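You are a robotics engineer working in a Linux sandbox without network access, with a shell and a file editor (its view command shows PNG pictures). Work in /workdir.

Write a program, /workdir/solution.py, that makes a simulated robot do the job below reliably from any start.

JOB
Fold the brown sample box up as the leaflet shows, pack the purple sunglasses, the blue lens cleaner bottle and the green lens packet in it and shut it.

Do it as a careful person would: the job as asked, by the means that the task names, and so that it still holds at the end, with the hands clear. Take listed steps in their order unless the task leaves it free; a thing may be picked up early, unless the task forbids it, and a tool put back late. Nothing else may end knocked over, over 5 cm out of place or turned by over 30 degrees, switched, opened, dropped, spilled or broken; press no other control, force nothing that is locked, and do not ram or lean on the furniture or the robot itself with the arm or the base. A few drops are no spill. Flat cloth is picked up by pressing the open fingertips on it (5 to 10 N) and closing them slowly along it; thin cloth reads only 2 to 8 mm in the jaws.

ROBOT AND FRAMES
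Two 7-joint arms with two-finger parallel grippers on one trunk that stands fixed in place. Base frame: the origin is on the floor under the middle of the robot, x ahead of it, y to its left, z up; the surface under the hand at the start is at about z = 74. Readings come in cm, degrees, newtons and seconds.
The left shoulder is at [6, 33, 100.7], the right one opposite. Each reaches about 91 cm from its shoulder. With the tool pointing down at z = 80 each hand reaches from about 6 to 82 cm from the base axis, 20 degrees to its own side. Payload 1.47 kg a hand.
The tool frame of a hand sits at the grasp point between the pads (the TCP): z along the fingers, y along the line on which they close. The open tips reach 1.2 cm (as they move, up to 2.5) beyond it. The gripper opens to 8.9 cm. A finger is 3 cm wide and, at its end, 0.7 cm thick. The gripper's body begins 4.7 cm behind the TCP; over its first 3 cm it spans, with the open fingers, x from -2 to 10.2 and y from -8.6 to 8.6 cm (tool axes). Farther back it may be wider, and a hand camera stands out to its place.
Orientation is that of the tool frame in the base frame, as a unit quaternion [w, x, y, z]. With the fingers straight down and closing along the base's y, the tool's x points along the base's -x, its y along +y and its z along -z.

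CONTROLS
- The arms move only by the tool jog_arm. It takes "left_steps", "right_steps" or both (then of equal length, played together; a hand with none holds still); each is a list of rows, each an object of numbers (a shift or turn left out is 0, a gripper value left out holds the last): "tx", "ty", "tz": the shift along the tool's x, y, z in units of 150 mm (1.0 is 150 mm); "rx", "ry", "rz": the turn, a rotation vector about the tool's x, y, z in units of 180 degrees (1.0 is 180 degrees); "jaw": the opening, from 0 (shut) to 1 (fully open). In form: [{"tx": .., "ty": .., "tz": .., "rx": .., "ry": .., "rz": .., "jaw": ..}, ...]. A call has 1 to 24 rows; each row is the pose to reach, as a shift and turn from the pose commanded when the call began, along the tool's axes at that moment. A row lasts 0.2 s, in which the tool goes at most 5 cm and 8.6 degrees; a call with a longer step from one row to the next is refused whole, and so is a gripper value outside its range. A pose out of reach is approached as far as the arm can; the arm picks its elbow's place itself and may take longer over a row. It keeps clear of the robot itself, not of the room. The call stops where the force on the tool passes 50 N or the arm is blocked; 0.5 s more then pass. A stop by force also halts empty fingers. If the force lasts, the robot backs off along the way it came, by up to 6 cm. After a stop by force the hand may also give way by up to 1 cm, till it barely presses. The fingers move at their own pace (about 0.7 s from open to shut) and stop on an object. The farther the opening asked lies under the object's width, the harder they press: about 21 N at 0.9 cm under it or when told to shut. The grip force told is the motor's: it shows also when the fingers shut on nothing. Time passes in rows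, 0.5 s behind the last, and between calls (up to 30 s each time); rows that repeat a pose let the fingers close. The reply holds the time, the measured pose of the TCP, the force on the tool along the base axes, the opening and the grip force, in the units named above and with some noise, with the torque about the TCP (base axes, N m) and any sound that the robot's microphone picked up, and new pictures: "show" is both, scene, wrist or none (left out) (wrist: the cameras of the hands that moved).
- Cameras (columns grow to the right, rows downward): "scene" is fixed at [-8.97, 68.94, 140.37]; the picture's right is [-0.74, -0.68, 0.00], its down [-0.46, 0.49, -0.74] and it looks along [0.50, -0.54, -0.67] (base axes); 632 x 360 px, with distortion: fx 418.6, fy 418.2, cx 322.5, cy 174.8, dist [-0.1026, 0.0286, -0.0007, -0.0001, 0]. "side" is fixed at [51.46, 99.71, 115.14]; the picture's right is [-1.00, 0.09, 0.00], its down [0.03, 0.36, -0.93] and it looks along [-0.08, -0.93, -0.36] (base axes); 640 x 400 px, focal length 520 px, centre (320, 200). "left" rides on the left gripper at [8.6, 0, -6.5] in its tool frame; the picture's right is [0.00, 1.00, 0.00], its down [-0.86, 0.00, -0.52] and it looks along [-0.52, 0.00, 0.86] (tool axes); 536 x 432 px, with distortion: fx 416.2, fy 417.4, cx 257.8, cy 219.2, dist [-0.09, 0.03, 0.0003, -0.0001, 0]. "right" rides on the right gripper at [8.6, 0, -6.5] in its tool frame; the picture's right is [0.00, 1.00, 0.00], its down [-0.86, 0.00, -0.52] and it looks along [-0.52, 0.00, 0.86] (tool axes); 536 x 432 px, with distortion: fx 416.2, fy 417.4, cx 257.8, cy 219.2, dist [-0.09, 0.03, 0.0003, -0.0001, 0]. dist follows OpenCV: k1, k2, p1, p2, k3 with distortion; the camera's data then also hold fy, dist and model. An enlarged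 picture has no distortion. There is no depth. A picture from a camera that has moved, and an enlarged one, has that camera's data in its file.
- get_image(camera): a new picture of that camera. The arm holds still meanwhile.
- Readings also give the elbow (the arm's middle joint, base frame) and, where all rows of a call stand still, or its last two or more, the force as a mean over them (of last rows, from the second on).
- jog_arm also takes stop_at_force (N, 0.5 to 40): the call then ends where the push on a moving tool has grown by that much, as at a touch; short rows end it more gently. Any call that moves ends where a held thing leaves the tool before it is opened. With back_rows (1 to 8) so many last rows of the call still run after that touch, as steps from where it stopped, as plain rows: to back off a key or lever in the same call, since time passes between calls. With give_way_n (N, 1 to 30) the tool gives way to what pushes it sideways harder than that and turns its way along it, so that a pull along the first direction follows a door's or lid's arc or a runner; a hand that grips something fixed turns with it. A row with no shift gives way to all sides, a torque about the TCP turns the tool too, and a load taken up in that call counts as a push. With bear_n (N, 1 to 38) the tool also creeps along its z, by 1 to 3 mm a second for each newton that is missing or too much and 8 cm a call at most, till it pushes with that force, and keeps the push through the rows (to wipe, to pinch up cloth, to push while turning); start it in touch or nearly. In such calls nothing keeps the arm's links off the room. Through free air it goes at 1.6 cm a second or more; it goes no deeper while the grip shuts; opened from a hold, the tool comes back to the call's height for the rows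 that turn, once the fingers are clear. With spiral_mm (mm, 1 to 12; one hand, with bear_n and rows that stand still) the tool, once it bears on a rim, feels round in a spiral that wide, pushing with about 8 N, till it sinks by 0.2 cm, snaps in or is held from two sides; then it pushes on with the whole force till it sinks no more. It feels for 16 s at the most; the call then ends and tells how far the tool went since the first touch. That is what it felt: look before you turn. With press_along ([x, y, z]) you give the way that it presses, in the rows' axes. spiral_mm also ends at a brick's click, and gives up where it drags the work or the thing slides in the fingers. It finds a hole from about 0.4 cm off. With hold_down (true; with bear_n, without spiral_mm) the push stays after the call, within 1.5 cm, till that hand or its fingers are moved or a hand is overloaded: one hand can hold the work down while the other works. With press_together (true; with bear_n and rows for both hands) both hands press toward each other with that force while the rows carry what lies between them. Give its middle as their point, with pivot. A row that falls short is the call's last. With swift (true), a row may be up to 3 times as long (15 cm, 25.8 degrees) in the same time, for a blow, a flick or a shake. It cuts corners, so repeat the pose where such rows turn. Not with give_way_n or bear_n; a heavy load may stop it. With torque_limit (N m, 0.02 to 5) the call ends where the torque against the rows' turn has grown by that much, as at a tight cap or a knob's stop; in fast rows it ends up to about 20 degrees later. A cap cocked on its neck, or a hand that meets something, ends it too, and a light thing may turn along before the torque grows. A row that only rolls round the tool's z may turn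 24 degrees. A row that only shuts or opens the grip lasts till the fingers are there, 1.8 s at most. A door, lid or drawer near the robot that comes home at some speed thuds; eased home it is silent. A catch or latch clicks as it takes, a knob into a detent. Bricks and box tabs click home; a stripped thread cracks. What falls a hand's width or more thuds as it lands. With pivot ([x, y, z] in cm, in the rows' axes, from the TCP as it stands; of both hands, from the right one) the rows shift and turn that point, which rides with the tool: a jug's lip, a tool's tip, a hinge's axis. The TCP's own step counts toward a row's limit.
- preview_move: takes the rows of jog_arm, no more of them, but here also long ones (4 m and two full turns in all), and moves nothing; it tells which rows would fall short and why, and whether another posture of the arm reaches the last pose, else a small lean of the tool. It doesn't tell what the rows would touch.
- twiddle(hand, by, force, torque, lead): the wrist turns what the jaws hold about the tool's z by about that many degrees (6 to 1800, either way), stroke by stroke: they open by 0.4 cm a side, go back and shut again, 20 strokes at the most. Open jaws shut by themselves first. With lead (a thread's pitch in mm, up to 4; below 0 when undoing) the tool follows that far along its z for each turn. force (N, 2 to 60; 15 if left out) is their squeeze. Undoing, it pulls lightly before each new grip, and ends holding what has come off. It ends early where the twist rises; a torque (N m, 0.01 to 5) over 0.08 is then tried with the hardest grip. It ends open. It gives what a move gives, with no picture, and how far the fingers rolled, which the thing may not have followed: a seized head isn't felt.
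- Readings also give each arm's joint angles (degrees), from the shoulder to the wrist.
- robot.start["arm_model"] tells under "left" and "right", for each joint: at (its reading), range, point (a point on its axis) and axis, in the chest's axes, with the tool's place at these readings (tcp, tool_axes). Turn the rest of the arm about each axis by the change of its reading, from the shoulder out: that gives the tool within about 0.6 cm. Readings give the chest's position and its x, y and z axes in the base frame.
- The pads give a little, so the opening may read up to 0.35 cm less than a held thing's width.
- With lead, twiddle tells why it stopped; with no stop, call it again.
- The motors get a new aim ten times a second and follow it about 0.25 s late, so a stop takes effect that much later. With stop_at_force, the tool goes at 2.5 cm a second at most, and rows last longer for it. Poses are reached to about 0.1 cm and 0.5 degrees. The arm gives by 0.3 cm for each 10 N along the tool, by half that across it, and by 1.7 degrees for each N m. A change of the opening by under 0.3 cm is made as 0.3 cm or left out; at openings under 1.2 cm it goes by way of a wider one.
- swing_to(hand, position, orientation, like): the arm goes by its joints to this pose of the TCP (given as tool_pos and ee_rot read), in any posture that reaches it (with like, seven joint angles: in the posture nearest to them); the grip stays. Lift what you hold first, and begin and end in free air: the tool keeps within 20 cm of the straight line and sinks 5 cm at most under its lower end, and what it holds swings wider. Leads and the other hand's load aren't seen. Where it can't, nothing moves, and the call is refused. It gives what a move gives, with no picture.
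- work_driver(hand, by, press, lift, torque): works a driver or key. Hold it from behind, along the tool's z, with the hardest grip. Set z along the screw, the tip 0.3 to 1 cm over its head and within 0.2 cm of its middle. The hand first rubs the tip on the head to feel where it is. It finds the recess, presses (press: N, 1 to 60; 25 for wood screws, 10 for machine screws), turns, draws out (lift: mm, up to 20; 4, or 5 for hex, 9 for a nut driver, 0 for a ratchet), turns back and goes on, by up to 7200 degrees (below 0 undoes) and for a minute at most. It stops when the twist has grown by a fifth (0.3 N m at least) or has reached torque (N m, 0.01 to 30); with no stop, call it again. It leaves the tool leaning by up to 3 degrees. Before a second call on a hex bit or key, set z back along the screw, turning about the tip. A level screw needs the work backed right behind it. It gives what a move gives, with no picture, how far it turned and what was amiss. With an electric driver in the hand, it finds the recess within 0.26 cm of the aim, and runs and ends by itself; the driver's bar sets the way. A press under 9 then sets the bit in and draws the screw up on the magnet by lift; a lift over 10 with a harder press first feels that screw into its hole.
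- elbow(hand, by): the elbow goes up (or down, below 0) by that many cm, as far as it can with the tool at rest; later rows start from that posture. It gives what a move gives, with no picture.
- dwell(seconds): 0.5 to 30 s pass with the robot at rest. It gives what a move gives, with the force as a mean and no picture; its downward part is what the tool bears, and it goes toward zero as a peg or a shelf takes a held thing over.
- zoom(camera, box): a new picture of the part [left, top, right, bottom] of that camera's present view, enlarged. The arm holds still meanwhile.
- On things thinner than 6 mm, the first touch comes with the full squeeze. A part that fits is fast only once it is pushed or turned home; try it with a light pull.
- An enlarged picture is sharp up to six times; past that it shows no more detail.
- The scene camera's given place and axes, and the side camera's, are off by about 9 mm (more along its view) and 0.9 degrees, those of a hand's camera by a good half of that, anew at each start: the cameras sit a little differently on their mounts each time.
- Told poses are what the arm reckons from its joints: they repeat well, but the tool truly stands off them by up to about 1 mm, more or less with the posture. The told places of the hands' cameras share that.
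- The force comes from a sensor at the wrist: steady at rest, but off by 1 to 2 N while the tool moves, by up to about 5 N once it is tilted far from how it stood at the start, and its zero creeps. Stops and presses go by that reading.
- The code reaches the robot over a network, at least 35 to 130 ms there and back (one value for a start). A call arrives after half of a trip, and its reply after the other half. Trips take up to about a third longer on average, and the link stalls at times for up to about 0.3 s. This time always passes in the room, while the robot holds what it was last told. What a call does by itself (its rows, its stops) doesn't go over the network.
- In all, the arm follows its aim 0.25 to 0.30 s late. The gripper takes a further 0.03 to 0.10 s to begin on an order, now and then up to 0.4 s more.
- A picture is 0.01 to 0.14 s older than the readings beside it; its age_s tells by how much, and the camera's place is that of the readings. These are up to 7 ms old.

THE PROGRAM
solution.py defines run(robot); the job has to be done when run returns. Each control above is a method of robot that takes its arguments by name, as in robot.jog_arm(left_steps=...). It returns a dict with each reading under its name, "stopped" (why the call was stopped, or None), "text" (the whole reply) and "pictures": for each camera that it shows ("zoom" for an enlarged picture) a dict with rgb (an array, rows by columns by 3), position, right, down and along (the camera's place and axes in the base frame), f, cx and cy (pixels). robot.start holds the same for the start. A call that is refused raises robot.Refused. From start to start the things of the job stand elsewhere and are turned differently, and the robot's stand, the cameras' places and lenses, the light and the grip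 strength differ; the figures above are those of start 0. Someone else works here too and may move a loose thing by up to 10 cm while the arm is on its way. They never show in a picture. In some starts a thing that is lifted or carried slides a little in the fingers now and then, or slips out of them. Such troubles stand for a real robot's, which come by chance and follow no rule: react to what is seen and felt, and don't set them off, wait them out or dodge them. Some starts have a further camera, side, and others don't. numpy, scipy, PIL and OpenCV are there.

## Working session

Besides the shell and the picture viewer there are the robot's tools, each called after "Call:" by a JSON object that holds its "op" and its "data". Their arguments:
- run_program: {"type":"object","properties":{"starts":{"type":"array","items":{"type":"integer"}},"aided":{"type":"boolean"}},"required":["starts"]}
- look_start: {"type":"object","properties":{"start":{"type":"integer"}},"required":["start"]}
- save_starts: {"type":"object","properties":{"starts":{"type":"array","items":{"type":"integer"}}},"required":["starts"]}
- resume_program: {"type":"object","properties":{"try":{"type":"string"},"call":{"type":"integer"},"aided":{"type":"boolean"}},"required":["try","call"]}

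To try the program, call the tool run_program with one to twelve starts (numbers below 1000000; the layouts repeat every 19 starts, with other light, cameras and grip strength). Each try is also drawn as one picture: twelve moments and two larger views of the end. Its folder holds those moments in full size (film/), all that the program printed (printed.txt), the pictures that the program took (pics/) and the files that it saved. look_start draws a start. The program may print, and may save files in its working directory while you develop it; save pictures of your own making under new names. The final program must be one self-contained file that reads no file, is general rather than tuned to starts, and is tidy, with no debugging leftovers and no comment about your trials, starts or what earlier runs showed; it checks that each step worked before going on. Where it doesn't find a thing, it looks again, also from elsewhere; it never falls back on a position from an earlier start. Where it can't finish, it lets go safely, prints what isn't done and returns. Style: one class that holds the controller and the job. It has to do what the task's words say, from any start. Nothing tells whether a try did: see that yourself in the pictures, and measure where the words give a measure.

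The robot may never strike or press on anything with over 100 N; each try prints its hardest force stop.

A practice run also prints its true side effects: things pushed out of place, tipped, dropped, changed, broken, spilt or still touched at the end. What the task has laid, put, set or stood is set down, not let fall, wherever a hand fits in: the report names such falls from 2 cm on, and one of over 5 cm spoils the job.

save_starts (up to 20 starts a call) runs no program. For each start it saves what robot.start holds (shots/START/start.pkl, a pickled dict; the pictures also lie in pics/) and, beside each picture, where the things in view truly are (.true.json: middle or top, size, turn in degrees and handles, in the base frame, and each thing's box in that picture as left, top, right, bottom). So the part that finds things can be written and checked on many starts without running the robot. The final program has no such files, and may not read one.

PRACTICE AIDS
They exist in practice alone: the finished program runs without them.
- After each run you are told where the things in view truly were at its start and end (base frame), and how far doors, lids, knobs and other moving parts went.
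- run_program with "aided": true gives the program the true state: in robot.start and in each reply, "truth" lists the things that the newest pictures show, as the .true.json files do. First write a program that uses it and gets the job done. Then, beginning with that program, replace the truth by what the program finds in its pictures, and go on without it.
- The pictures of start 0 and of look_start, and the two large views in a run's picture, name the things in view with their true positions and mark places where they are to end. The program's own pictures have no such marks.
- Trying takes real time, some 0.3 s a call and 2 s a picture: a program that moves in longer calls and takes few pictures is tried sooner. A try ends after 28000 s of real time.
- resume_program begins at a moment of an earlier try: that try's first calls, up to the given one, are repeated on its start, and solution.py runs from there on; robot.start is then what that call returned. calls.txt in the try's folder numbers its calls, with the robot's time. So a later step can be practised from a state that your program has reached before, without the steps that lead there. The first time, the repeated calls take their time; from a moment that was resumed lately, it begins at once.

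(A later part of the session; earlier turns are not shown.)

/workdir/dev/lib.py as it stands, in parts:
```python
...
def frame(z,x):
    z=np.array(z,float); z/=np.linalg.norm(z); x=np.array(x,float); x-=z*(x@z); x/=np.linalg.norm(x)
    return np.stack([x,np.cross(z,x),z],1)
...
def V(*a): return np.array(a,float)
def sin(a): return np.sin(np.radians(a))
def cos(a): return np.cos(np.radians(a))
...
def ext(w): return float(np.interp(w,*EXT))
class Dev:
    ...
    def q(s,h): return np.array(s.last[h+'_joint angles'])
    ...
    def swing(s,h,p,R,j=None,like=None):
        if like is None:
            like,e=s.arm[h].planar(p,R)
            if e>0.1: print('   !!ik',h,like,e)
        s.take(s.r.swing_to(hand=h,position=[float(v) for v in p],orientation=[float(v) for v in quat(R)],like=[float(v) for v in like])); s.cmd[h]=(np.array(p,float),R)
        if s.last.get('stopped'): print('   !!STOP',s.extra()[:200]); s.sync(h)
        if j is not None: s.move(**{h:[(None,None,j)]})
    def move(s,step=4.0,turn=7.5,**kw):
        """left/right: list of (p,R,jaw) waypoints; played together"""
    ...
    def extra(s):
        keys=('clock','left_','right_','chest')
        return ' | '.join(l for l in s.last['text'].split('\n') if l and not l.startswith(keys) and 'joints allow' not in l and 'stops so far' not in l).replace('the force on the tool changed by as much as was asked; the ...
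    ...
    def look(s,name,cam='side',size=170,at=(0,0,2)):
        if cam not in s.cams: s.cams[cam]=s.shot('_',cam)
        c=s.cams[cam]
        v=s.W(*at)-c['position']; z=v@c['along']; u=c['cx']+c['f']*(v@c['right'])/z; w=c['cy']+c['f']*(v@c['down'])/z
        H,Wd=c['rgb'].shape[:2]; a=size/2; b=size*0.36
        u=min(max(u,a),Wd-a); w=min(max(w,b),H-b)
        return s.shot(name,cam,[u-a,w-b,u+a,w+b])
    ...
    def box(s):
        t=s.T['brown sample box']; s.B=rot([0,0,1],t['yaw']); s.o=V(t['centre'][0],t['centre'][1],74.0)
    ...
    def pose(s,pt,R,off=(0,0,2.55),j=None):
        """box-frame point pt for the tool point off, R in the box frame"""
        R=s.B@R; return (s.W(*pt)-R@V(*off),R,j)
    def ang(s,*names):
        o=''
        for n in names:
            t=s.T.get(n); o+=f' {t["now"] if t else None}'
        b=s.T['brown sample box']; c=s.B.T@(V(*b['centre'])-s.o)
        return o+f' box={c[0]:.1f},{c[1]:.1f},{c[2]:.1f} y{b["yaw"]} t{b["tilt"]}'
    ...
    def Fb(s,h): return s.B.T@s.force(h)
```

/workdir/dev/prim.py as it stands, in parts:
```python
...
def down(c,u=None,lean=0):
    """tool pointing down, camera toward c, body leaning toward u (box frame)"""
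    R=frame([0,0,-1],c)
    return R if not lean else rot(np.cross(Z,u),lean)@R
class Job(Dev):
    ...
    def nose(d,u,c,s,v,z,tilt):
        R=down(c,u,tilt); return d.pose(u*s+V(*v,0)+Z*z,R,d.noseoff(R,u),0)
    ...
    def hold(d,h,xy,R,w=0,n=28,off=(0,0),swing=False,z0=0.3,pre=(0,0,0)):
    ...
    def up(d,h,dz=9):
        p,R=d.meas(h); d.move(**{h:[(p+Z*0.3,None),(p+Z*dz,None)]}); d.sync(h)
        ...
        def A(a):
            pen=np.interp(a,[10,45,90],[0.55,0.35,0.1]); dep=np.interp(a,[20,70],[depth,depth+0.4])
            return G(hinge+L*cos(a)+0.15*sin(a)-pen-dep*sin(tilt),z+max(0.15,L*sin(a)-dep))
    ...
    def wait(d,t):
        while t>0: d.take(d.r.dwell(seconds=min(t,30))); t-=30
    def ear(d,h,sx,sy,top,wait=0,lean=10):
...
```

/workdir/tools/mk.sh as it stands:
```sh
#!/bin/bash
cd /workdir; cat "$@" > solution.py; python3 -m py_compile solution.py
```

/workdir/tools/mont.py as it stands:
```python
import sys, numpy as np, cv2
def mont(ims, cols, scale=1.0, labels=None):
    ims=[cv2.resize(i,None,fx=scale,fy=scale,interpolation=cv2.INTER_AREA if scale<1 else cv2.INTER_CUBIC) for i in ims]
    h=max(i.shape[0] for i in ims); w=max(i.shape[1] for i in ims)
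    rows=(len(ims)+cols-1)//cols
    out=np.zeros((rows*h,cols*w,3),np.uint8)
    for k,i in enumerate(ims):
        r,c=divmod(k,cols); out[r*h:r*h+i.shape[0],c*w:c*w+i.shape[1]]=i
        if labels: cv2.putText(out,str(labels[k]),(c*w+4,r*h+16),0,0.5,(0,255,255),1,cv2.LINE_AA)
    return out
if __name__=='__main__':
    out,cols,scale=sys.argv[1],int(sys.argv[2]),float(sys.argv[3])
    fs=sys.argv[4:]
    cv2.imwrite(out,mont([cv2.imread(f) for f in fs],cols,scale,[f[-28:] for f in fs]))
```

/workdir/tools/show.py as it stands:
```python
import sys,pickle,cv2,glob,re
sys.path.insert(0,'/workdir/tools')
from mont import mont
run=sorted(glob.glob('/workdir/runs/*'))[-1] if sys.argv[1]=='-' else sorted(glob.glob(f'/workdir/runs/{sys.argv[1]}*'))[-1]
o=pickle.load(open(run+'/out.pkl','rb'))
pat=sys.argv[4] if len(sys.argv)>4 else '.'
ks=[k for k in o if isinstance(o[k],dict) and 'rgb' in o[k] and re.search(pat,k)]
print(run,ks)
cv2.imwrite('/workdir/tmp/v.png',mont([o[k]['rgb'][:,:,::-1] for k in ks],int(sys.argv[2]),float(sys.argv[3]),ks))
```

View /workdir/tmp/v.png

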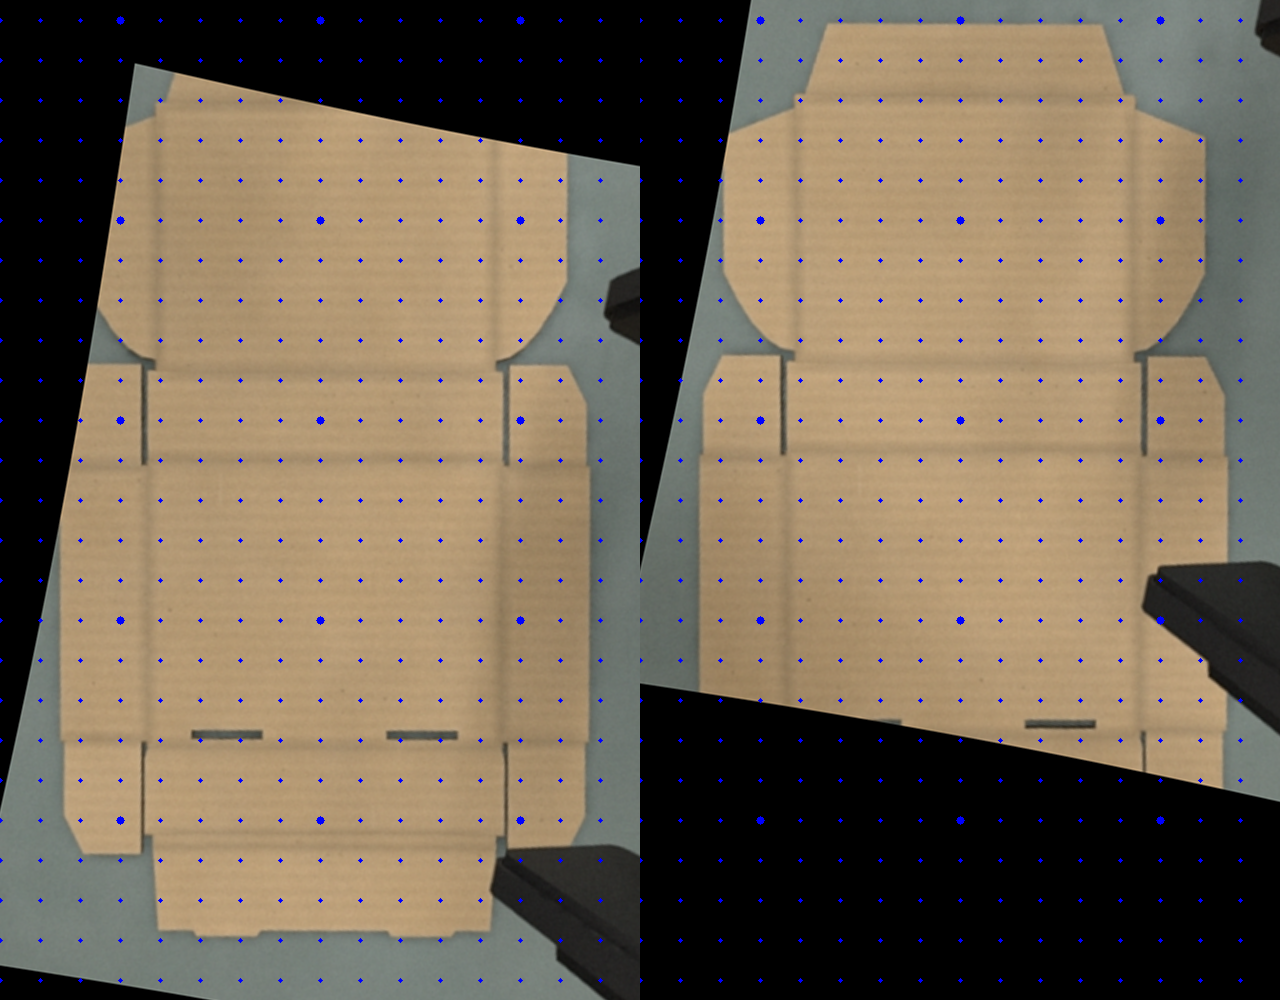

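```bash
cd /workdir
cat > dev/lid.py <<'E'
LID=('back wall','lid','left lid wing','right lid wing','lid flap')
def chain(b,g,s):
    """point s along the lid, lid direction, inner normal"""
    e=V(0,cos(b+g),sin(b+g)); return V(0,7.4+4.52*cos(b),0.15+4.52*sin(b))+s*e,e,V(0,-e[2],e[1])
def thick(R,m):
    mx,my=abs(m@R[:,0]),abs(m@R[:,1]); return 0.15+max(1.5*mx+0.6*my,0.75*mx+1.28*my)
def wingpinch(d,sx,th,b=88,up=0,w=0,lean=20,back=0):
    p,e,n=chain(b,0,9.6); _,e,n=chain(88,0,0); a=sx*X*cos(th)+n*sin(th)
    R=frame(-(e*cos(lean)+a*sin(lean)),-a)
    return d.pose(p+sx*8.7*X+a*2.9+e*up+n*back,R,(0,0,2.5),w/8.88)
E
cat > dev/e12.py <<'E'
def main(d):
    h='left'; d.f0=V(0,0,0)
    def pr(tag): print(tag,d.Fb('left').round(0),d.Fb('right').round(0),d.ang(*LID),d.extra()[:100])
    d.box(); A=lambda z,w,y=0:d.pose((0,-7.08+y,z),down(X),(0,0,2.5),w/8.88)
    t=65; RB=frame(V(sin(t),0,-cos(t)),Z); B=lambda x,y,z:d.pose((x,y,z),RB,(0,0,2.5),0)
    d.move(left=d.pose((-16,8,12),down(Y,-X,42)))
    d.swing('left',*B(-17,17,8))
    d.move(right=[A(7,4),A(1.5,4)]); d.move(right=[A(1.5,0)]); pr('pinch')
    d.move(right=[A(7.5,0),A(7.5,0,-3)]); pr('lift'); d.look('a',size=260,at=(0,8,5))
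    d.o=d.W(0,-3,0)
    d.move(left=[B(-15,20,2.6),B(-9.5,20,2.6)])
    d.move(right=[A(1.3,0)],step=1); pr('down')
    def S(b):
        p,e,n=chain(b,0,9.3); q=p-n*thick(RB,n); return B(-9.5,q[1],q[2]-1.3)
    d.move(left=[S(b) for b in np.linspace(25,93,9)]); pr('93'); d.look('b',size=260,at=(0,8,8))
    d.wait(6)
    d.move(left=[S(b) for b in np.linspace(93,40,6)]+[B(-17,20,9)]); pr('free')
    d.move(right=[A(1.5,4)]*2+[A(8,4)]); d.box()
    d.hold('right',(1,0),down(V(1,-1,0),V(1,-1,0),24))
    W=lambda *a,**k:wingpinch(d,-1,*a,**k)
    d.swing('left',*W(0,45,8,7,back=1))
    d.move(left=[W(0,45,0,7,back=1)]+[W(0,b,0,7,back=2.5) for b in (55,66,77,88)]+[W(0,88,0,w,back=w/2-0.2) for w in (5.5,4,2.5,1)]); pr('swept')
    d.move(left=[W(0)]); pr('pinched'); d.look('c',size=260,at=(0,8,10))
    for tt in ((3,8,15,30,45,60),(75,90,105),(120,)):
        d.move(left=[W(t) for t in tt]); pr(tt[-1])
    d.look('d',size=260,at=(0,8,10))
    d.move(left=[W(t) for t in (100,80,60)]); d.move(left=[W(60,w=3)]*2+[W(60,up=9,w=3)]); pr('free')
E
tools/mk.sh dev/lib.py dev/prim.py dev/lid.py dev/e12.py; python3 tools/mock.py 028; grep -o "brown sample box [a-z ]*" -rh shots/*/pics/*.true.json | sort | uniq -c
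```

```text
mock ok 31 calls 48 s {'left': array([ -5., -24.,  10., 140.,  17.,  49., -36.]), 'right': array([ 76.,  34., -18., 122.,  34.,   4., 166.])}
     72 brown sample box back wall
     64 brown sample box front wall
     48 brown sample box inner wall
     76 brown sample box inside
     48 brown sample box left back ear
     44 brown sample box left front ear
     20 brown sample box left lid wing
     68 brown sample box left side
     36 brown sample box lid
     16 brown sample box lid flap
     56 brown sample box right back ear
     48 brown sample box right front ear
     16 brown sample box right lid wing
     60 brown sample box right side
     60 brown sample box wall top
```

```bash
cd /workdir; sed -i "s/down(V(1,-1,0),V(1,-1,0),24)/down(X,-Y,20)/; s/size=260,at=(0,8,10)/size=200,at=(0,10,13)/g" dev/e12.py; tools/mk.sh dev/lib.py dev/prim.py dev/lid.py dev/e12.py; python3 tools/mock.py 028
```

```text
mock ok 31 calls 48 s {'left': array([ -5., -24.,  10., 140.,  17.,  49., -36.]), 'right': array([ 75.,  36., -19., 111., -16.,  26., 165.])}
```

Call:
{"op": "resume_program", "data": {"try": "028_start7", "call": 121, "aided": true}}

```text
start 7: the program ran to its end; ended at 508 s after 30 calls; force stops 0; side effects: sample box is still touched; sample box roll is still touched; picture: runs/030_start7/film.png
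truly, at the start (base frame, cm): brown sample box middle [41.4, 15.5, 74.1], turned -92.0 degrees; purple sunglasses middle [33.6, -15.5, 76.3], turned 104.0 degrees; brown sample box inside top [41.6, 15.5, 74.3], turned -92.0 degrees; blue lens cleaner bottle middle [42.9, -17.9, 75.6], turned 108.0 degrees; green lens packet middle [40.9, -9.7, 75.4], turned 99.0 degrees; goods tray middle [38.4, -14.4, 74.5], turned 104.0 degrees; brown sample box left side middle [41.7, 26.9, 74.1], turned to 0.0 degrees (shut 90.0, open 0.0); brown sample box back wall middle [51.1, 15.3, 74.1], turned to -0.0 degrees (shut 90.0, open 0.0); brown sample box front wall middle [31.7, 15.8, 74.1], turned to -0.0 degrees (shut 90.0, open 0.0); brown sample box left back ear middle [51.3, 26.6, 74.1], turned to 0.0 degrees (shut 90.0, open 0.0); brown sample box left front ear middle [31.8, 27.2, 74.1], turned to -0.0 degrees (shut 90.0, open 0.0); brown sample box wall top middle [29.1, 15.9, 74.1], turned to -0.0 degrees (shut 90.0, open 0.0); brown sample box right side middle [41.1, 4.1, 74.1], turned to 0.0 degrees (shut 90.0, open 0.0); brown sample box inner wall middle [26.6, 16.0, 74.1], turned to 0.0 degrees (shut 90.0, open 0.0); brown sample box right back ear middle [50.7, 3.9, 74.1], turned to 0.0 degrees (shut 90.0, open 0.0); brown sample box right front ear middle [31.1, 4.4, 74.1], turned to -0.0 degrees (shut 90.0, open 0.0)
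truly, at the end (base frame, cm): brown sample box middle [38.5, 15.8, 74.1], turned -91.0 degrees; purple sunglasses middle [33.6, -15.5, 76.3], turned 104.0 degrees; brown sample box inside top [38.6, 15.8, 74.3], turned -91.0 degrees; blue lens cleaner bottle middle [42.9, -17.9, 75.6], turned 108.0 degrees; green lens packet middle [40.9, -9.7, 75.4], turned 99.0 degrees; brown sample box inner wall middle [31.8, 15.9, 76.4], turned to 85.9 degrees (shut 90.0, open 0.0); brown sample box wall top middle [31.4, 15.9, 78.6], turned to 93.3 degrees (shut 90.0, open 0.0); brown sample box front wall middle [31.0, 15.9, 76.4], turned to 89.9 degrees (shut 90.0, open 0.0); brown sample box right side middle [38.3, 6.7, 76.4], turned to 89.6 degrees (shut 90.0, open 0.0); brown sample box left side middle [38.6, 25.0, 76.4], turned to 89.6 degrees (shut 90.0, open 0.0); brown sample box right back ear middle [46.1, 9.0, 76.4], turned to 75.7 degrees (shut 90.0, open 0.0); brown sample box back wall middle [48.1, 15.7, 74.2], turned to 0.8 degrees (shut 90.0, open 0.0); brown sample box left back ear middle [45.8, 22.3, 76.4], turned to 85.9 degrees (shut 90.0, open 0.0); brown sample box lid middle [55.2, 15.6, 79.2], turned to 45.4 degrees (shut 90.0, open 0.0); brown sample box right lid wing middle [55.2, 5.2, 79.4], turned to 0.0 degrees (shut 90.0, open 0.0); brown sample box left lid wing middle [55.5, 26.0, 79.4], turned to -0.3 degrees (shut 90.0, open 0.0)
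truly, parts that move: brown sample box left side turns from 90 (shut) to 0 (open) degrees: 0 at the start, 0 to 89.6 on the way, 89.6 at the end; brown sample box back wall turns from 90 (shut) to 0 (open) degrees: -0 at the start, -3 to 14.4 on the way, 0.8 at the end; brown sample box front wall turns from 90 (shut) to 0 (open) degrees: -0 at the start, -0 to 90.6 on the way, 89.9 at the end; brown sample box left back ear turns from 90 (shut) to 0 (open) degrees: 0 at the start, 0 to 86.1 on the way, 85.9 at the end; brown sample box left front ear turns from 90 (shut) to 0 (open) degrees: -0 at the start, -0 to -0 on the way, -0 at the end; brown sample box wall top turns from 90 (shut) to 0 (open) degrees: -0 at the start, -0 to 93.3 on the way, 93.3 at the end; brown sample box right side turns from 90 (shut) to 0 (open) degrees: 0 at the start, 0 to 89.6 on the way, 89.6 at the end; brown sample box inner wall turns from 90 (shut) to 0 (open) degrees: 0 at the start, 0 to 111.2 on the way, 85.9 at the end
pinch [-0.  1.  0.] [-1.  0.  1.]  0.0 0.0 0.1 None None box=0.0,0.0,0.2 y-91.0 t0 
lift [-0.  1. -0.] [-0.  0.  0.]  -3.0 -2.5 0.1 None None box=0.1,-3.0,6.0 y-91.0 t1 
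down [-1.  1. -2.] [-1.  1.  5.]  14.4 9.0 3.7 None 0.0 box=-0.0,0.1,0.4 y-92.0 t2 
93 [ 0.  2. -0.] [0. 0. 6.]  14.4 98.0 2.8 None 0.0 box=-0.1,-0.0,0.3 y-91.0 t1 
free [-1.  1.  0.] [ 1. -0.  5.]  0.8 101.9 -0.3 None 0.0 box=-0.1,0.1,0.2 y-91.0 t0 
hold [-0.  1. 17.] [ 3.  1. 24.]  box=0.0,0.0,0.1 y-91.0 t0
swept [-0.  0. -0.] [ 3.  1. 27.]  0.8 45.4 -0.3 None 0.0 box=0.0,0.0,0.1 y-91.0 t0 
pinched [-0.  1. -0.] [ 3.  1. 27.]  0.8 45.4 -0.3 None 0.0 box=0.0,0.0,0.1 y-91.0 t0 
60 [-1.  1. -0.] [ 3.  1. 28.]  0.8 45.4 -0.3 None 0.0 box=0.0,0.0,0.1 y-91.0 t0 
105 [-0.  1. -0.] [ 3.  1. 27.]  0.8 45.4 -0.3 None 0.0 box=0.0,0.0,0.1 y-91.0 t0 
   !!GAP (1.4, 'bb', 'w2')
120 [-1.  1. -0.] [ 3.  1. 27.]  0.8 45.4 -0.3 None 0.0 box=0.0,0.0,0.1 y-91.0 t0 
   !!GAP (1.4, 'bb', 'w2')
free [-0.  1. -0.] [ 3.  1. 26.]  0.8 45.4 -0.3 0.0 0.0 box=0.0,0.0,0.1 y-91.0 t0
```

```bash
cd /workdir
python3 - <<'E'
s=open('dev/e12.py').read()
s=s.replace("""    d.move(left=d.pose((-16,8,12),down(Y,-X,42)))
""","""    d.move(right=d.nose(X,Y,14.3,(0,0),10,0)); d.move(left=d.pose((-12,0,10),down(Y,-X,15)))
    d.hold('left',(-2.5,0),down(-X,-X,15)); d.ear('right',1,1,158,6); d.up('left'); d.box()
    d.move(left=d.pose((-16,8,12),down(Y,-X,42)))
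""").replace("d.move(right=[A(7,4),A(1.5,4)])","d.move(right=[A(9,4),A(1.5,4)])").replace("d.hold('right',(1,0),down(X,-Y,20))","d.hold('right',(2.5,0),down(X,X,10))")
open('dev/e12.py','w').write(s)
E
tools/mk.sh dev/lib.py dev/prim.py dev/lid.py dev/e12.py; python3 tools/mock.py 028
```

```text
mock ok 42 calls 79 s {'left': array([ -5., -24.,  10., 140.,  17.,  49., -36.]), 'right': array([ 64.,  34., -14., 110.,  27.,  31., 122.])}
```

Call:
{"op": "resume_program", "data": {"try": "028_start7", "call": 121, "aided": true}}

```text
start 7: the program ran to its end; ended at 539 s after 41 calls; force stops 0; side effects: sample box is still touched; picture: runs/031_start7/film.png
truly, at the start (base frame, cm): brown sample box middle [41.4, 15.5, 74.1], turned -92.0 degrees; purple sunglasses middle [33.6, -15.5, 76.3], turned 104.0 degrees; brown sample box inside top [41.6, 15.5, 74.3], turned -92.0 degrees; blue lens cleaner bottle middle [42.9, -17.9, 75.6], turned 108.0 degrees; green lens packet middle [40.9, -9.7, 75.4], turned 99.0 degrees; goods tray middle [38.4, -14.4, 74.5], turned 104.0 degrees; brown sample box left side middle [41.7, 26.9, 74.1], turned to 0.0 degrees (shut 90.0, open 0.0); brown sample box back wall middle [51.1, 15.3, 74.1], turned to -0.0 degrees (shut 90.0, open 0.0); brown sample box front wall middle [31.7, 15.8, 74.1], turned to -0.0 degrees (shut 90.0, open 0.0); brown sample box left back ear middle [51.3, 26.6, 74.1], turned to 0.0 degrees (shut 90.0, open 0.0); brown sample box left front ear middle [31.8, 27.2, 74.1], turned to -0.0 degrees (shut 90.0, open 0.0); brown sample box wall top middle [29.1, 15.9, 74.1], turned to -0.0 degrees (shut 90.0, open 0.0); brown sample box right side middle [41.1, 4.1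, 74.1], turned to 0.0 degrees (shut 90.0, open 0.0); brown sample box inner wall middle [26.6, 16.0, 74.1], turned to 0.0 degrees (shut 90.0, open 0.0); brown sample box right back ear middle [50.7, 3.9, 74.1], turned to 0.0 degrees (shut 90.0, open 0.0); brown sample box right front ear middle [31.1, 4.4, 74.1], turned to -0.0 degrees (shut 90.0, open 0.0)
truly, at the end (base frame, cm): brown sample box middle [38.4, 15.8, 74.1], turned -91.0 degrees; purple sunglasses middle [33.6, -15.5, 76.3], turned 104.0 degrees; brown sample box inside top [38.6, 15.8, 74.3], turned -91.0 degrees; blue lens cleaner bottle middle [42.9, -17.9, 75.6], turned 108.0 degrees; green lens packet middle [40.9, -9.7, 75.4], turned 99.0 degrees; brown sample box right side middle [38.3, 6.7, 76.4], turned to 88.9 degrees (shut 90.0, open 0.0); brown sample box inner wall middle [31.7, 15.9, 76.6], turned to 99.4 degrees (shut 90.0, open 0.0); brown sample box right back ear middle [45.1, 9.1, 76.4], turned to 96.4 degrees (shut 90.0, open 0.0); brown sample box wall top middle [31.3, 15.9, 78.7], turned to 79.6 degrees (shut 90.0, open 0.0); brown sample box front wall middle [31.0, 15.9, 76.4], turned to 89.5 degrees (shut 90.0, open 0.0); brown sample box back wall middle [47.5, 15.7, 75.6], turned to 40.5 degrees (shut 90.0, open 0.0); brown sample box left back ear middle [45.7, 22.4, 76.4], turned to 86.2 degrees (shut 90.0, open 0.0); brown sample box left side middle [38.5, 25.0, 76.4], turned to 88.9 degrees (shut 90.0, open 0.0); brown sample box lid middle [51.7, 15.7, 83.5], turned to 28.4 degrees (shut 90.0, open 0.0); brown sample box right lid wing middle [51.7, 5.3, 83.8], turned to 0.0 degrees (shut 90.0, open 0.0); brown sample box lid flap middle [54.9, 15.7, 91.6],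 turned to 0.0 degrees (shut 90.0, open 0.0)
truly, parts that move: brown sample box left side turns from 90 (shut) to 0 (open) degrees: 0 at the start, 0 to 88.9 on the way, 88.9 at the end; brown sample box back wall turns from 90 (shut) to 0 (open) degrees: -0 at the start, -1.2 to 88.2 on the way, 40.5 at the end; brown sample box front wall turns from 90 (shut) to 0 (open) degrees: -0 at the start, -0 to 90.5 on the way, 89.5 at the end; brown sample box left back ear turns from 90 (shut) to 0 (open) degrees: 0 at the start, 0 to 89.4 on the way, 86.2 at the end; brown sample box left front ear turns from 90 (shut) to 0 (open) degrees: -0 at the start, -0 to -0 on the way, -0 at the end; brown sample box wall top turns from 90 (shut) to 0 (open) degrees: -0 at the start, -0 to 81.3 on the way, 79.6 at the end; brown sample box right side turns from 90 (shut) to 0 (open) degrees: 0 at the start, 0 to 88.9 on the way, 88.9 at the end; brown sample box inner wall turns from 90 (shut) to 0 (open) degrees: 0 at the start, 0 to 99.4 on the way, 99.4 at the end
hold [ 1. -6. 23.] [-1. -4. 28.]  box=0.0,0.0,0.1 y-91.0 t0
158 6s [-0.3  0.3 -0.1]  88.9 163.5 box=0.0,0.0,0.1 y-91.0 t0
free [0.2 0.4 0. ]  88.9 96.6 box=0.0,0.0,0.1 y-91.0 t0
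pinch [-0.  1. -0.] [-0.  0.  1.]  0.0 0.0 0.1 0.0 None box=0.0,0.0,0.2 y-91.0 t0 
lift [-0.  1. -0.] [-0.  0.  0.]  -1.2 -0.3 0.1 0.0 None box=-0.0,-3.0,6.2 y-91.0 t0 
down [-1.  1. -2.] [-0.  0.  6.]  -1.2 8.9 3.7 0.0 0.0 box=-0.0,0.1,0.4 y-91.0 t2 
93 [-0.  2. -1.] [ 1. -1.  9.]  85.3 9.2 2.6 0.0 0.0 box=-0.1,-0.0,0.3 y-91.0 t1 
free [-0.  1.  0.] [1. 0. 6.]  41.4 6.7 1.5 0.0 0.0 box=-0.0,0.1,0.2 y-91.0 t0 
hold [ 2. -1. 15.] [ 6. -5. 29.]  box=-0.1,0.1,0.1 y-91.0 t0
swept [-4.  1.  4.] [ 4. -3. 28.]  41.1 60.5 4.1 0.0 0.0 box=0.0,0.0,0.1 y-91.0 t0 
pinched [-5.  1.  4.] [ 5. -3. 28.]  37.9 62.1 2.7 0.0 0.0 box=0.0,0.0,0.1 y-91.0 t0 
60 [-1.  1. -0.] [ 4. -3. 27.]  40.5 28.4 1.2 0.0 0.0 box=0.0,0.0,0.1 y-91.0 t0 
105 [-1.  1. -1.] [ 4. -3. 27.]  40.5 28.4 1.2 0.0 0.0 box=0.0,0.0,0.1 y-91.0 t0 
120 [-1.  0. -0.] [ 4. -3. 27.]  40.5 28.4 1.2 0.0 0.0 box=0.0,0.0,0.1 y-91.0 t0 
free [-1.  0. -0.] [ 4. -3. 28.]  40.5 28.4 1.2 0.0 0.0 box=0.0,0.0,0.1 y-91.0 t0
```

```bash
cd /workdir; python3 tools/show.py 031 2 0.9 '^[a-d]$'
```

```text
/workdir/runs/031_start7 ['a', 'b', 'c', 'd']
```

View /workdir/tmp/v.png

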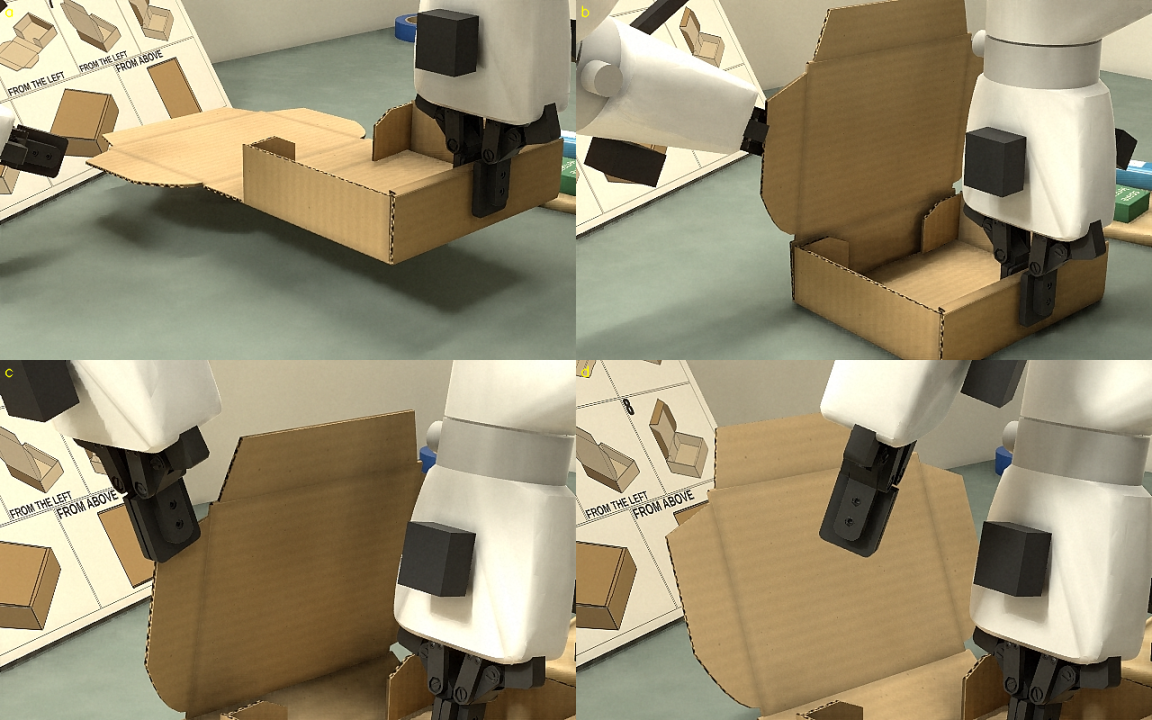

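```bash
cd /workdir; sed -n '140,162p' runs/031*/calls.txt | tr '\n' ';'
cat > dev/lid.py <<'E'
LID=('back wall','lid','left lid wing','right lid wing','lid flap')
def chain(b,g,s):
    """point s along the lid, lid direction, inner normal"""
    e=V(0,cos(b+g),sin(b+g)); return V(0,7.4+4.52*cos(b),0.15+4.52*sin(b))+s*e,e,V(0,-e[2],e[1])
def thick(R,m):
    mx,my=abs(m@R[:,0]),abs(m@R[:,1]); return 0.15+max(1.5*mx+0.6*my,0.75*mx+1.28*my)
def wingpose(d,sx,th=0,b=88,bt=88,deep=2.5,w=0,lean=20,back=0):
    """rear pad 'back' behind the wing, tip 'deep' under its top edge"""
    p=chain(b,0,12.0)[0]; _,e,n=chain(bt,0,0); a=sx*X*cos(th)+n*sin(th); m=n*cos(th)-sx*X*sin(th)
    R=frame(-(e*cos(lean)+a*sin(lean)),-a)
    return d.pose(p+sx*8.7*X+a*2.9-e*deep+m*(max(w/2-0.15,0)-back),R,(0,0,ext(w)),w/8.88)
def wing(d,h,sx,pr,top=118):
    W=lambda *a,**k:wingpose(d,sx,*a,**k)
    d.swing(h,*W(0,38,65,-5,8))
    d.move(**{h:[W(0,38,65,3.6,8)]+[W(0,b,np.interp(b,[38,80],[65,88]),np.interp(b,[45,88],[4.2,2.5]),8) for b in (46,54,62,70,79,88)]}); pr('swept')
    d.move(**{h:[W(w=w) for w in (6.5,5,3.5,2,0,0)]}); pr('pinched')
    for tt in ((3,8,15,30,45,60),(75,90,105,top)):
        d.move(**{h:[W(t) for t in tt]}); pr(tt[-1])
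    d.look('d',size=200,at=(0,10,13))
    d.move(**{h:[W(t) for t in (100,80,60)]}); d.move(**{h:[W(60,w=4,back=1.85)]*2+[W(60,deep=-7,w=4,back=1.85)]}); pr('free')
E
cat > dev/e13.py <<'E'
def main(d):
    def pr(tag): print(tag,d.Fb('left').round(0),d.Fb('right').round(0),d.ang(*LID),d.last['left_width'],d.extra()[:100])
    d.look('a',size=200,at=(0,10,13))
    wing(d,'left',-1,pr)
E
tools/mk.sh dev/lib.py dev/prim.py dev/lid.py dev/e13.py; python3 tools/mock.py 031 28
```

```text
140 500.3 s zoom;141 501.7 s jog_arm;142 503.7 s jog_arm;143 506.1 s jog_arm;144 506.1 s zoom;145 512.7 s dwell;146 514.9 s jog_arm;147 516.3 s jog_arm;148 517.3 s jog_arm;149 518.5 s jog_arm;150 520.1 s jog_arm;151 521.5 s jog_arm;152 523.0 s swing_to;153 524.4 s jog_arm;154 527.2 s jog_arm;155 528.5 s jog_arm;156 528.6 s zoom;157 531.0 s jog_arm;158 532.8 s jog_arm;159 533.8 s jog_arm;160 533.8 s zoom;161 536.2 s jog_arm;162 539.0 s jog_arm;mock ok 12 calls 18 s {'left': array([ -8., -31.,  13., 145.,  20.,  52., -38.]), 'right': array([ 66.,  30., -12., 114.,  24.,  30., 127.])}
```

Call:
{"op": "resume_program", "data": {"try": "031_start7", "call": 151, "aided": true}}

```text
start 7: the program ran to its end; ended at 540 s after 11 calls; force stops 0; side effects: sample box is still touched; picture: runs/032_start7/film.png
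truly, at the start (base frame, cm): brown sample box middle [41.4, 15.5, 74.1], turned -92.0 degrees; purple sunglasses middle [33.6, -15.5, 76.3], turned 104.0 degrees; brown sample box inside top [41.6, 15.5, 74.3], turned -92.0 degrees; blue lens cleaner bottle middle [42.9, -17.9, 75.6], turned 108.0 degrees; green lens packet middle [40.9, -9.7, 75.4], turned 99.0 degrees; goods tray middle [38.4, -14.4, 74.5], turned 104.0 degrees; brown sample box left side middle [41.7, 26.9, 74.1], turned to 0.0 degrees (shut 90.0, open 0.0); brown sample box back wall middle [51.1, 15.3, 74.1], turned to -0.0 degrees (shut 90.0, open 0.0); brown sample box front wall middle [31.7, 15.8, 74.1], turned to -0.0 degrees (shut 90.0, open 0.0); brown sample box left back ear middle [51.3, 26.6, 74.1], turned to 0.0 degrees (shut 90.0, open 0.0); brown sample box left front ear middle [31.8, 27.2, 74.1], turned to -0.0 degrees (shut 90.0, open 0.0); brown sample box wall top middle [29.1, 15.9, 74.1], turned to -0.0 degrees (shut 90.0, open 0.0); brown sample box right side middle [41.1, 4.1, 74.1], turned to 0.0 degrees (shut 90.0, open 0.0); brown sample box inner wall middle [26.6, 16.0, 74.1], turned to 0.0 degrees (shut 90.0, open 0.0); brown sample box right back ear middle [50.7, 3.9, 74.1], turned to 0.0 degrees (shut 90.0, open 0.0); brown sample box right front ear middle [31.1, 4.4, 74.1], turned to -0.0 degrees (shut 90.0, open 0.0)
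truly, at the end (base frame, cm): brown sample box middle [38.4, 15.8, 74.1], turned -91.0 degrees; purple sunglasses middle [33.6, -15.5, 76.3], turned 104.0 degrees; brown sample box inside top [38.6, 15.8, 74.3], turned -91.0 degrees; blue lens cleaner bottle middle [42.9, -17.9, 75.6], turned 108.0 degrees; green lens packet middle [40.9, -9.7, 75.4], turned 99.0 degrees; brown sample box right side middle [38.3, 6.6, 76.4], turned to 88.9 degrees (shut 90.0, open 0.0); brown sample box inner wall middle [31.7, 15.9, 76.6], turned to 99.4 degrees (shut 90.0, open 0.0); brown sample box right back ear middle [45.1, 9.1, 76.4], turned to 96.4 degrees (shut 90.0, open 0.0); brown sample box wall top middle [31.3, 15.9, 78.7], turned to 79.6 degrees (shut 90.0, open 0.0); brown sample box front wall middle [31.0, 15.9, 76.4], turned to 89.5 degrees (shut 90.0, open 0.0); brown sample box back wall middle [47.6, 15.7, 75.5], turned to 38.1 degrees (shut 90.0, open 0.0); brown sample box left back ear middle [45.7, 22.4, 76.4], turned to 86.2 degrees (shut 90.0, open 0.0); brown sample box left side middle [38.5, 25.0, 76.4], turned to 88.9 degrees (shut 90.0, open 0.0); brown sample box lid middle [54.8, 15.6, 81.2], turned to -0.4 degrees (shut 90.0, open 0.0); brown sample box right lid wing middle [54.9, 5.2, 81.3], turned to 0.0 degrees (shut 90.0, open 0.0); brown sample box left lid wing middle [54.3, 25.2, 82.5], turned to 59.2 degrees (shut 90.0, open 0.0)
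truly, parts that move: brown sample box left side turns from 90 (shut) to 0 (open) degrees: 0 at the start, 0 to 88.9 on the way, 88.9 at the end; brown sample box back wall turns from 90 (shut) to 0 (open) degrees: -0 at the start, -1.2 to 88.2 on the way, 38.1 at the end; brown sample box front wall turns from 90 (shut) to 0 (open) degrees: -0 at the start, -0 to 90.5 on the way, 89.5 at the end; brown sample box left back ear turns from 90 (shut) to 0 (open) degrees: 0 at the start, 0 to 89.4 on the way, 86.2 at the end; brown sample box left front ear turns from 90 (shut) to 0 (open) degrees: -0 at the start, -0 to -0 on the way, -0 at the end; brown sample box wall top turns from 90 (shut) to 0 (open) degrees: -0 at the start, -0 to 81.3 on the way, 79.6 at the end; brown sample box right side turns from 90 (shut) to 0 (open) degrees: 0 at the start, 0 to 88.9 on the way, 88.9 at the end; brown sample box inner wall turns from 90 (shut) to 0 (open) degrees: 0 at the start, 0 to 99.4 on the way, 99.4 at the end
swept [-0.  1. -0.] [ 4. -3. 28.]  83.7 5.3 1.5 None 0.0 box=0.0,0.0,0.1 y-91.0 t0 8.01 
pinched [-2.  2.  2.] [ 5. -3. 28.]  85.1 3.8 0.1 None 0.0 box=0.0,0.0,0.1 y-91.0 t0 0.29 
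60 [-2.  3.  2.] [ 4. -3. 28.]  85.9 2.9 59.5 None 0.0 box=0.0,0.0,0.1 y-91.0 t0 0.31 
118 [-2.  2.  3.] [ 4. -3. 28.]  85.7 3.2 117.4 None 0.0 box=0.0,0.0,0.1 y-91.0 t0 0.31 
free [-1.  1. -0.] [ 4. -3. 27.]  38.1 -0.4 60.1 0.0 0.0 box=0.0,0.0,0.1 y-91.0 t0 4.0
```

```bash
cd /workdir
cat >> dev/lid.py <<'E'
def squeezepose(d,sx,th=180,w=None,b=88,bt=88,s=10.3,away=0,r=2.6,x0=0,cam=X):
    """sx=0: flap. Rear pad's corner r inside the crease, front pad's corner r out on the flap"""
    _,eb,_=chain(b,0,0); _,e,n=chain(bt,0,0); f=(180-th)/2; o=sx*X if sx else e
    g=o*sin(f)+n*cos(f); t=o*cos(f)-n*sin(f)
    if w is None: w=2*r*sin(f)+0.3*cos(f)
    if sx:
        R=frame(-(e*cos(25)+t*sin(25)),-t); q=chain(b,0,s)[0]+o*(8.7-r)+away*(o+eb); xo=1.5
    else:
        R=frame(-t,cam); q=chain(b,0,s+3.47-r)[0]+X*x0+away*eb; xo=0
    return d.pose(q-n*0.15+g*w/2,R,(xo,0,ext(w)),w/8.88)
def squeeze(d,h,sx,pr,top=178,wait=5,b0=30,**k):
    S=lambda *a,**kk:squeezepose(d,sx,*a,**kk,**k); s0=8.8 if sx else 9.3
    p,R,j=S(180,8,b0,b0+28,s0,away=7)
    d.swing(h,p+Z*4,R,j)
    d.move(**{h:[(p,R,j),S(180,8,b0,b0+28,s0)]+[S(180,8,b,np.interp(b,[b0,80],[b0+28,88]),np.interp(b,[40,88],[s0,10.3])) for b in np.linspace(b0+8,88,7)]}); pr('swept')
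    d.move(**{h:[S(t,w) for t,w in ((130,8),(80,7.5),(50,7),(42,6),(42,5.2))]}); pr('set')
    for tt in ((50,60,70,80,90),(100,110,120,130,140),(150,160,170,top,top)):
        d.move(**{h:[S(t) for t in tt]}); pr(tt[-1])
    d.look(f's{sx}',size=200,at=(0,10,13)); d.wait(wait)
    d.move(**{h:[S(180,w) for w in (2,3.5,5,6.5)]+[S(180,6.5,b,np.interp(b,[b0,80],[b0+28,88]),10.3) for b in (75,60,45,b0)]+[S(180,6.5,b0,b0+28,10.3,away=6)]}); pr('free')
def flappose(d,b=88,bt=88,deep=2.9,w=0,back=0,x0=0,cam=X):
    _,e,n=chain(bt,0,0); R=frame(-e,cam)
    return d.pose(chain(b,0,13.77)[0]+X*x0+e*(3.66-deep)+n*(max(w/2-0.15,0)-back),R,(0,0,ext(w)),w/8.88)
def flap(d,h,pr,b0=30,low=35,top=138,**k):
    F=lambda *a,**kk:flappose(d,*a,**kk,**k)
    d.swing(h,*F(b0,b0+28,-5,8))
    d.move(**{h:[F(b0,b0+28,-1,8,1.5),F(b0,b0+28,3.6,8)]+[F(b,np.interp(b,[b0,80],[b0+28,88]),np.interp(b,[40,88],[4.0,2.7]),8) for b in np.linspace(b0+8,88,7)]}); pr('swept')
    d.move(**{h:[F(w=w,deep=2.7) for w in (6.5,5,3.5,2,0,0)]}); pr('pinched')
    G=lambda u,**kk:F(88+(low-88)*u,88+(top-88)*u,**{'deep':2.7,**kk})
    for uu in ((0.03,0.08,0.15,0.3,0.45,0.6),(0.7,0.8,0.9,1)):
        d.move(**{h:[G(u) for u in uu]}); pr(uu[-1])
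    d.look('f',size=200,at=(0,14,10))
    H=lambda **kk:F(low+5,low+55,**{'deep':2.7,**kk})
    d.move(**{h:[H()]}); d.move(**{h:[H(w=4,back=1.85)]*2+[H(deep=-7,w=4,back=1.85)]}); pr('free')
E
cat > dev/e13.py <<'E'
def main(d):
    def pr(tag): print(tag,d.Fb('left').round(0),d.Fb('right').round(0),d.ang(*LID),d.last['left_width'],d.last['right_width'],d.extra()[:100])
    d.look('a',size=200,at=(0,10,13))
    squeeze(d,'left',-1,pr)
    d.up('right',12); d.move(right=d.pose((18,0,20),down(Y)))
    d.swing('left',*d.pose((-8,0,14),down(-X,-X,10)),0)
    d.hold('left',(-2.5,0),down(-X,-X,20))
    wing(d,'right',1,pr)
    squeeze(d,'right',1,pr)
    flap(d,'right',pr,x0=3,cam=X)
    squeeze(d,'right',0,pr,x0=3,cam=X,b0=25)
E
tools/mk.sh dev/lib.py dev/prim.py dev/lid.py dev/e13.py; python3 tools/mock.py 032 2>&1 | awk 'NR<25'
```

```text
Traceback (most recent call last):
  File "/workdir/tools/mock.py", line 44, in <module>
    with contextlib.redirect_stdout(io.StringIO()): runpy.run_path('/workdir/solution.py')['run'](m)
                                                    ~~~~~~~~~~~~~~~~~~~~~~~~~~~~~~~~~~~~~~~~~~~~~^^^
  File "/workdir/solution.py", line 265, in run
    try: main(d)
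         ~~~~^^^
  File "/workdir/solution.py", line 327, in main
    d.swing('left',*d.pose((-8,0,14),down(-X,-X,10)),0)
    ~~~~~~~^^^^^^^^^^^^^^^^^^^^^^^^^^^^^^^^^^^^^^^^^^^^
  File "/workdir/solution.py", line 90, in swing
    s.take(s.r.swing_to(hand=h,position=[float(v) for v in p],orientation=[float(v) for v in quat(R)],like=[float(v) for v in like])); s.cmd[h]=(np.array(p,float),R)
                                                                                                                              ^^^^
TypeError: 'int' object is not iterable
```

```bash
cd /workdir; sed -i "s/down(-X,-X,10)),0)/down(-X,-X,10),j=0))/" dev/e13.py; tools/mk.sh dev/lib.py dev/prim.py dev/lid.py dev/e13.py; python3 tools/mock.py 032 2>&1 | awk 'NR<25'
```

```text
MOCK gap 26 (0.9, 'w', 'w3')
MOCK gap 28 (1.5, 'w', 'w3')
MOCK short 41 right [ 28.  69.  22.  18.  -1. 104. 132.] 6.1
MOCK short 42 right [ 28.  71.  22.  18.  -1. 103. 132.] 5.8
MOCK short 42 right [ 29.  72.  22.  18.  -1. 102. 131.] 5.5
MOCK short 42 right [ 29.  73.  22.  18.  -1. 103. 132.] 4.7
MOCK short 42 right [ 30.  75.  22.  18.  -1. 103. 132.] 3.9
MOCK short 42 right [ 32.  73.  20.  18.  -1. 104. 133.] 2.6
MOCK short 42 right [ 35.  70.  17.  18.  -1. 105. 134.] 1.5
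MOCK short 42 right [ 37.  66.  15.  23.  -2. 103. 135.] 0.2
MOCK gap 42 (1.1, 'w', 'kn')
MOCK gap 43 (1.4, 'w', 'kn')
MOCK gap 45 (0.0, 'w', 'w3')
MOCK short 48 right [ 41.  62.  -2.  23.   2.  93. 131.] 0.3
MOCK short 48 right [ 40.  56.  -0.  30.   0.  92. 131.] 0.8
MOCK short 50 right [ 26.  71.  25.  21.  -1. 102. 133.] 5.8
MOCK short 51 right [ 27.  74.  24.  21.  -1.  99. 131.] 5.6
MOCK short 51 right [ 28.  75.  25.  21.  -1. 101. 132.] 4.4
MOCK short 51 right [ 29.  76.  25.  21.  -1. 103. 133.] 3.3
MOCK short 51 right [ 31.  74.  23.  21.  -1. 104. 133.] 2.3
MOCK short 51 right [ 35.  76.  20.  13.  -1. 107. 134.] 1.3
MOCK short 51 right [ 45.  86.  17.  -3.  -7. 119. 136.] 6.0
MOCK short 51 right [ 51.  96.  14.  -3. -10. 134. 135.] 15.2
MOCK short 51 right [ 55. 102.  10.  -3. -13. 143. 133.] 17.4
```

```bash
cd /workdir; cat > dev/e13.py <<'E'
def main(d):
    def pr(tag): print(tag,d.Fb('left').round(0),d.Fb('right').round(0),d.ang(*LID),d.last['left_width'],d.last['right_width'],d.extra()[:100])
    d.look('a',size=200,at=(0,10,13))
    squeeze(d,'left',-1,pr)
    d.up('right',12); d.move(right=d.pose((18,0,20),down(Y)))
    d.swing('left',*d.pose((-10,-2,20),down(-X,-X,10),j=0))
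    d.hold('left',(-2.5,-1),down(-X,-X,22))
    wing(d,'right',1,pr)
    squeeze(d,'right',1,pr)
    d.up('left',12); d.move(left=d.pose((-18,0,20),down(Y)))
    d.swing('right',*d.pose((10,-2,20),down(X,X,10),j=0))
    d.hold('right',(2.5,-1),down(X,X,22))
    flap(d,'left',pr,x0=-3.5,cam=-X)
    squeeze(d,'left',0,pr,x0=-3.5,cam=-X,b0=25)
E
tools/mk.sh dev/lib.py dev/prim.py dev/lid.py dev/e13.py; python3 tools/mock.py 032 2>&1 | awk 'NR<25'
```

```text
MOCK gap 26 (1.6, 'w', 'w3')
MOCK short 49 left [ 10.  66.   9.  19.  -1. 123. 104.] 1.9
MOCK short 50 left [ 10.  69.   9.  17.  -1. 123. 104.] 1.5
MOCK short 50 left [ 10.  70.   8.  18.  -0. 121. 104.] 0.8
MOCK short 50 left [ 13.  87.   8.  -3.  -1. 134. 104.] 2.7
MOCK short 50 left [ 15.  96.   7.  -3.  -1. 145. 104.] 10.9
MOCK short 50 left [ 16. 101.   7.  -3.  -2. 154. 104.] 17.1
MOCK short 50 left [ 18. 104.   6.  -3.  -3. 161. 104.] 22.1
MOCK short 50 left [ 19. 108.   5.  -3.  -4. 167. 103.] 26.5
MOCK short 50 left [ 20. 111.   3.  -3.  -6. 172. 103.] 30.7
MOCK short 50 left [ 22. 116.   1.  -3.  -8. 176. 102.] 34.9
MOCK short 50 left [ 22. 118.   1.  -3.  -9. 178. 102.] 36.0
MOCK gap 50 (-3.3, 'fo1', 'bb')
MOCK short 51 left [ 22. 118.   1.  -3.  -9. 178. 102.] 36.1
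MOCK short 51 left [ 22. 115.   1.  -3.  -9. 178. 102.] 35.1
MOCK short 51 left [ 22. 114.   1.  -3.  -9. 177. 101.] 34.4
MOCK short 51 left [ 22. 113.   2.  -3.  -9. 176. 101.] 33.8
MOCK short 51 left [ 21. 112.   2.  -3.  -9. 175. 101.] 33.2
MOCK short 51 left [ 21. 112.   2.  -3.  -9. 175. 101.] 33.2
MOCK gap 51 (-3.1, 'fo1', 'bb')
MOCK short 52 left [ 21. 112.   1.  -3. -10. 174. 100.] 33.6
MOCK short 52 left [ 21. 112.   1.  -3. -11. 174.  99.] 34.2
MOCK short 52 left [ 21. 113.  -0.  -3. -13. 173.  98.] 35.2
MOCK short 52 left [ 20. 115.  -2.  -3. -15. 171.  95.] 37.5
```

```bash
cd /workdir; python3 - <<'E'
s=open('dev/lid.py').read()
s=s.replace("R=frame(-t,cam); q=chain(b,0,s+3.47-r)[0]+X*x0+away*eb; xo=0","R=frame(-(t*cos(40)-X*sin(40)),-t); q=chain(b,0,s+3.47-r)[0]+X*x0+away*(eb-X*0.6); xo=1.5")
s=s.replace("""R=frame(-e,cam)
    return d.pose(chain(b,0,13.77)[0]+X*x0+e*(3.66-deep)+n*(max(w/2-0.15,0)-back),R,(0,0,ext(w)),w/8.88)""","""R=frame(-(e*cos(30)-X*sin(30)),-e)
    return d.pose(chain(b,0,13.77)[0]+X*(x0+min(deep,0))+e*(3.66-deep-0.3)+n*(max(w/2-0.15,0)-back),R,(1.5,0,ext(w)),w/8.88)""")
s=s.replace("d.swing(h,*F(b0,b0+28,-5,8))","d.swing(h,*F(b0+8,b0+32,-4,8))")
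open('dev/lid.py','w').write(s)
E
sed -i 's/x0=-3.5/x0=-3/g' dev/e13.py;  tools/mk.sh dev/lib.py dev/prim.py dev/lid.py dev/e13.py; python3 tools/mock.py 032 2>&1 | awk 'NR<25'
```

```text
MOCK gap 26 (1.6, 'w', 'w3')
mock ok 67 calls 135 s {'left': array([ -5.,  67.,  -1.,  38.,  40., 111., 100.]), 'right': array([ 45.,  28.,  11., 124.,  37.,  13., 109.])}
```

```bash
cd /workdir; tail -1 runs/032*/calls.txt
```

```text
162 539.6 s jog_arm
```

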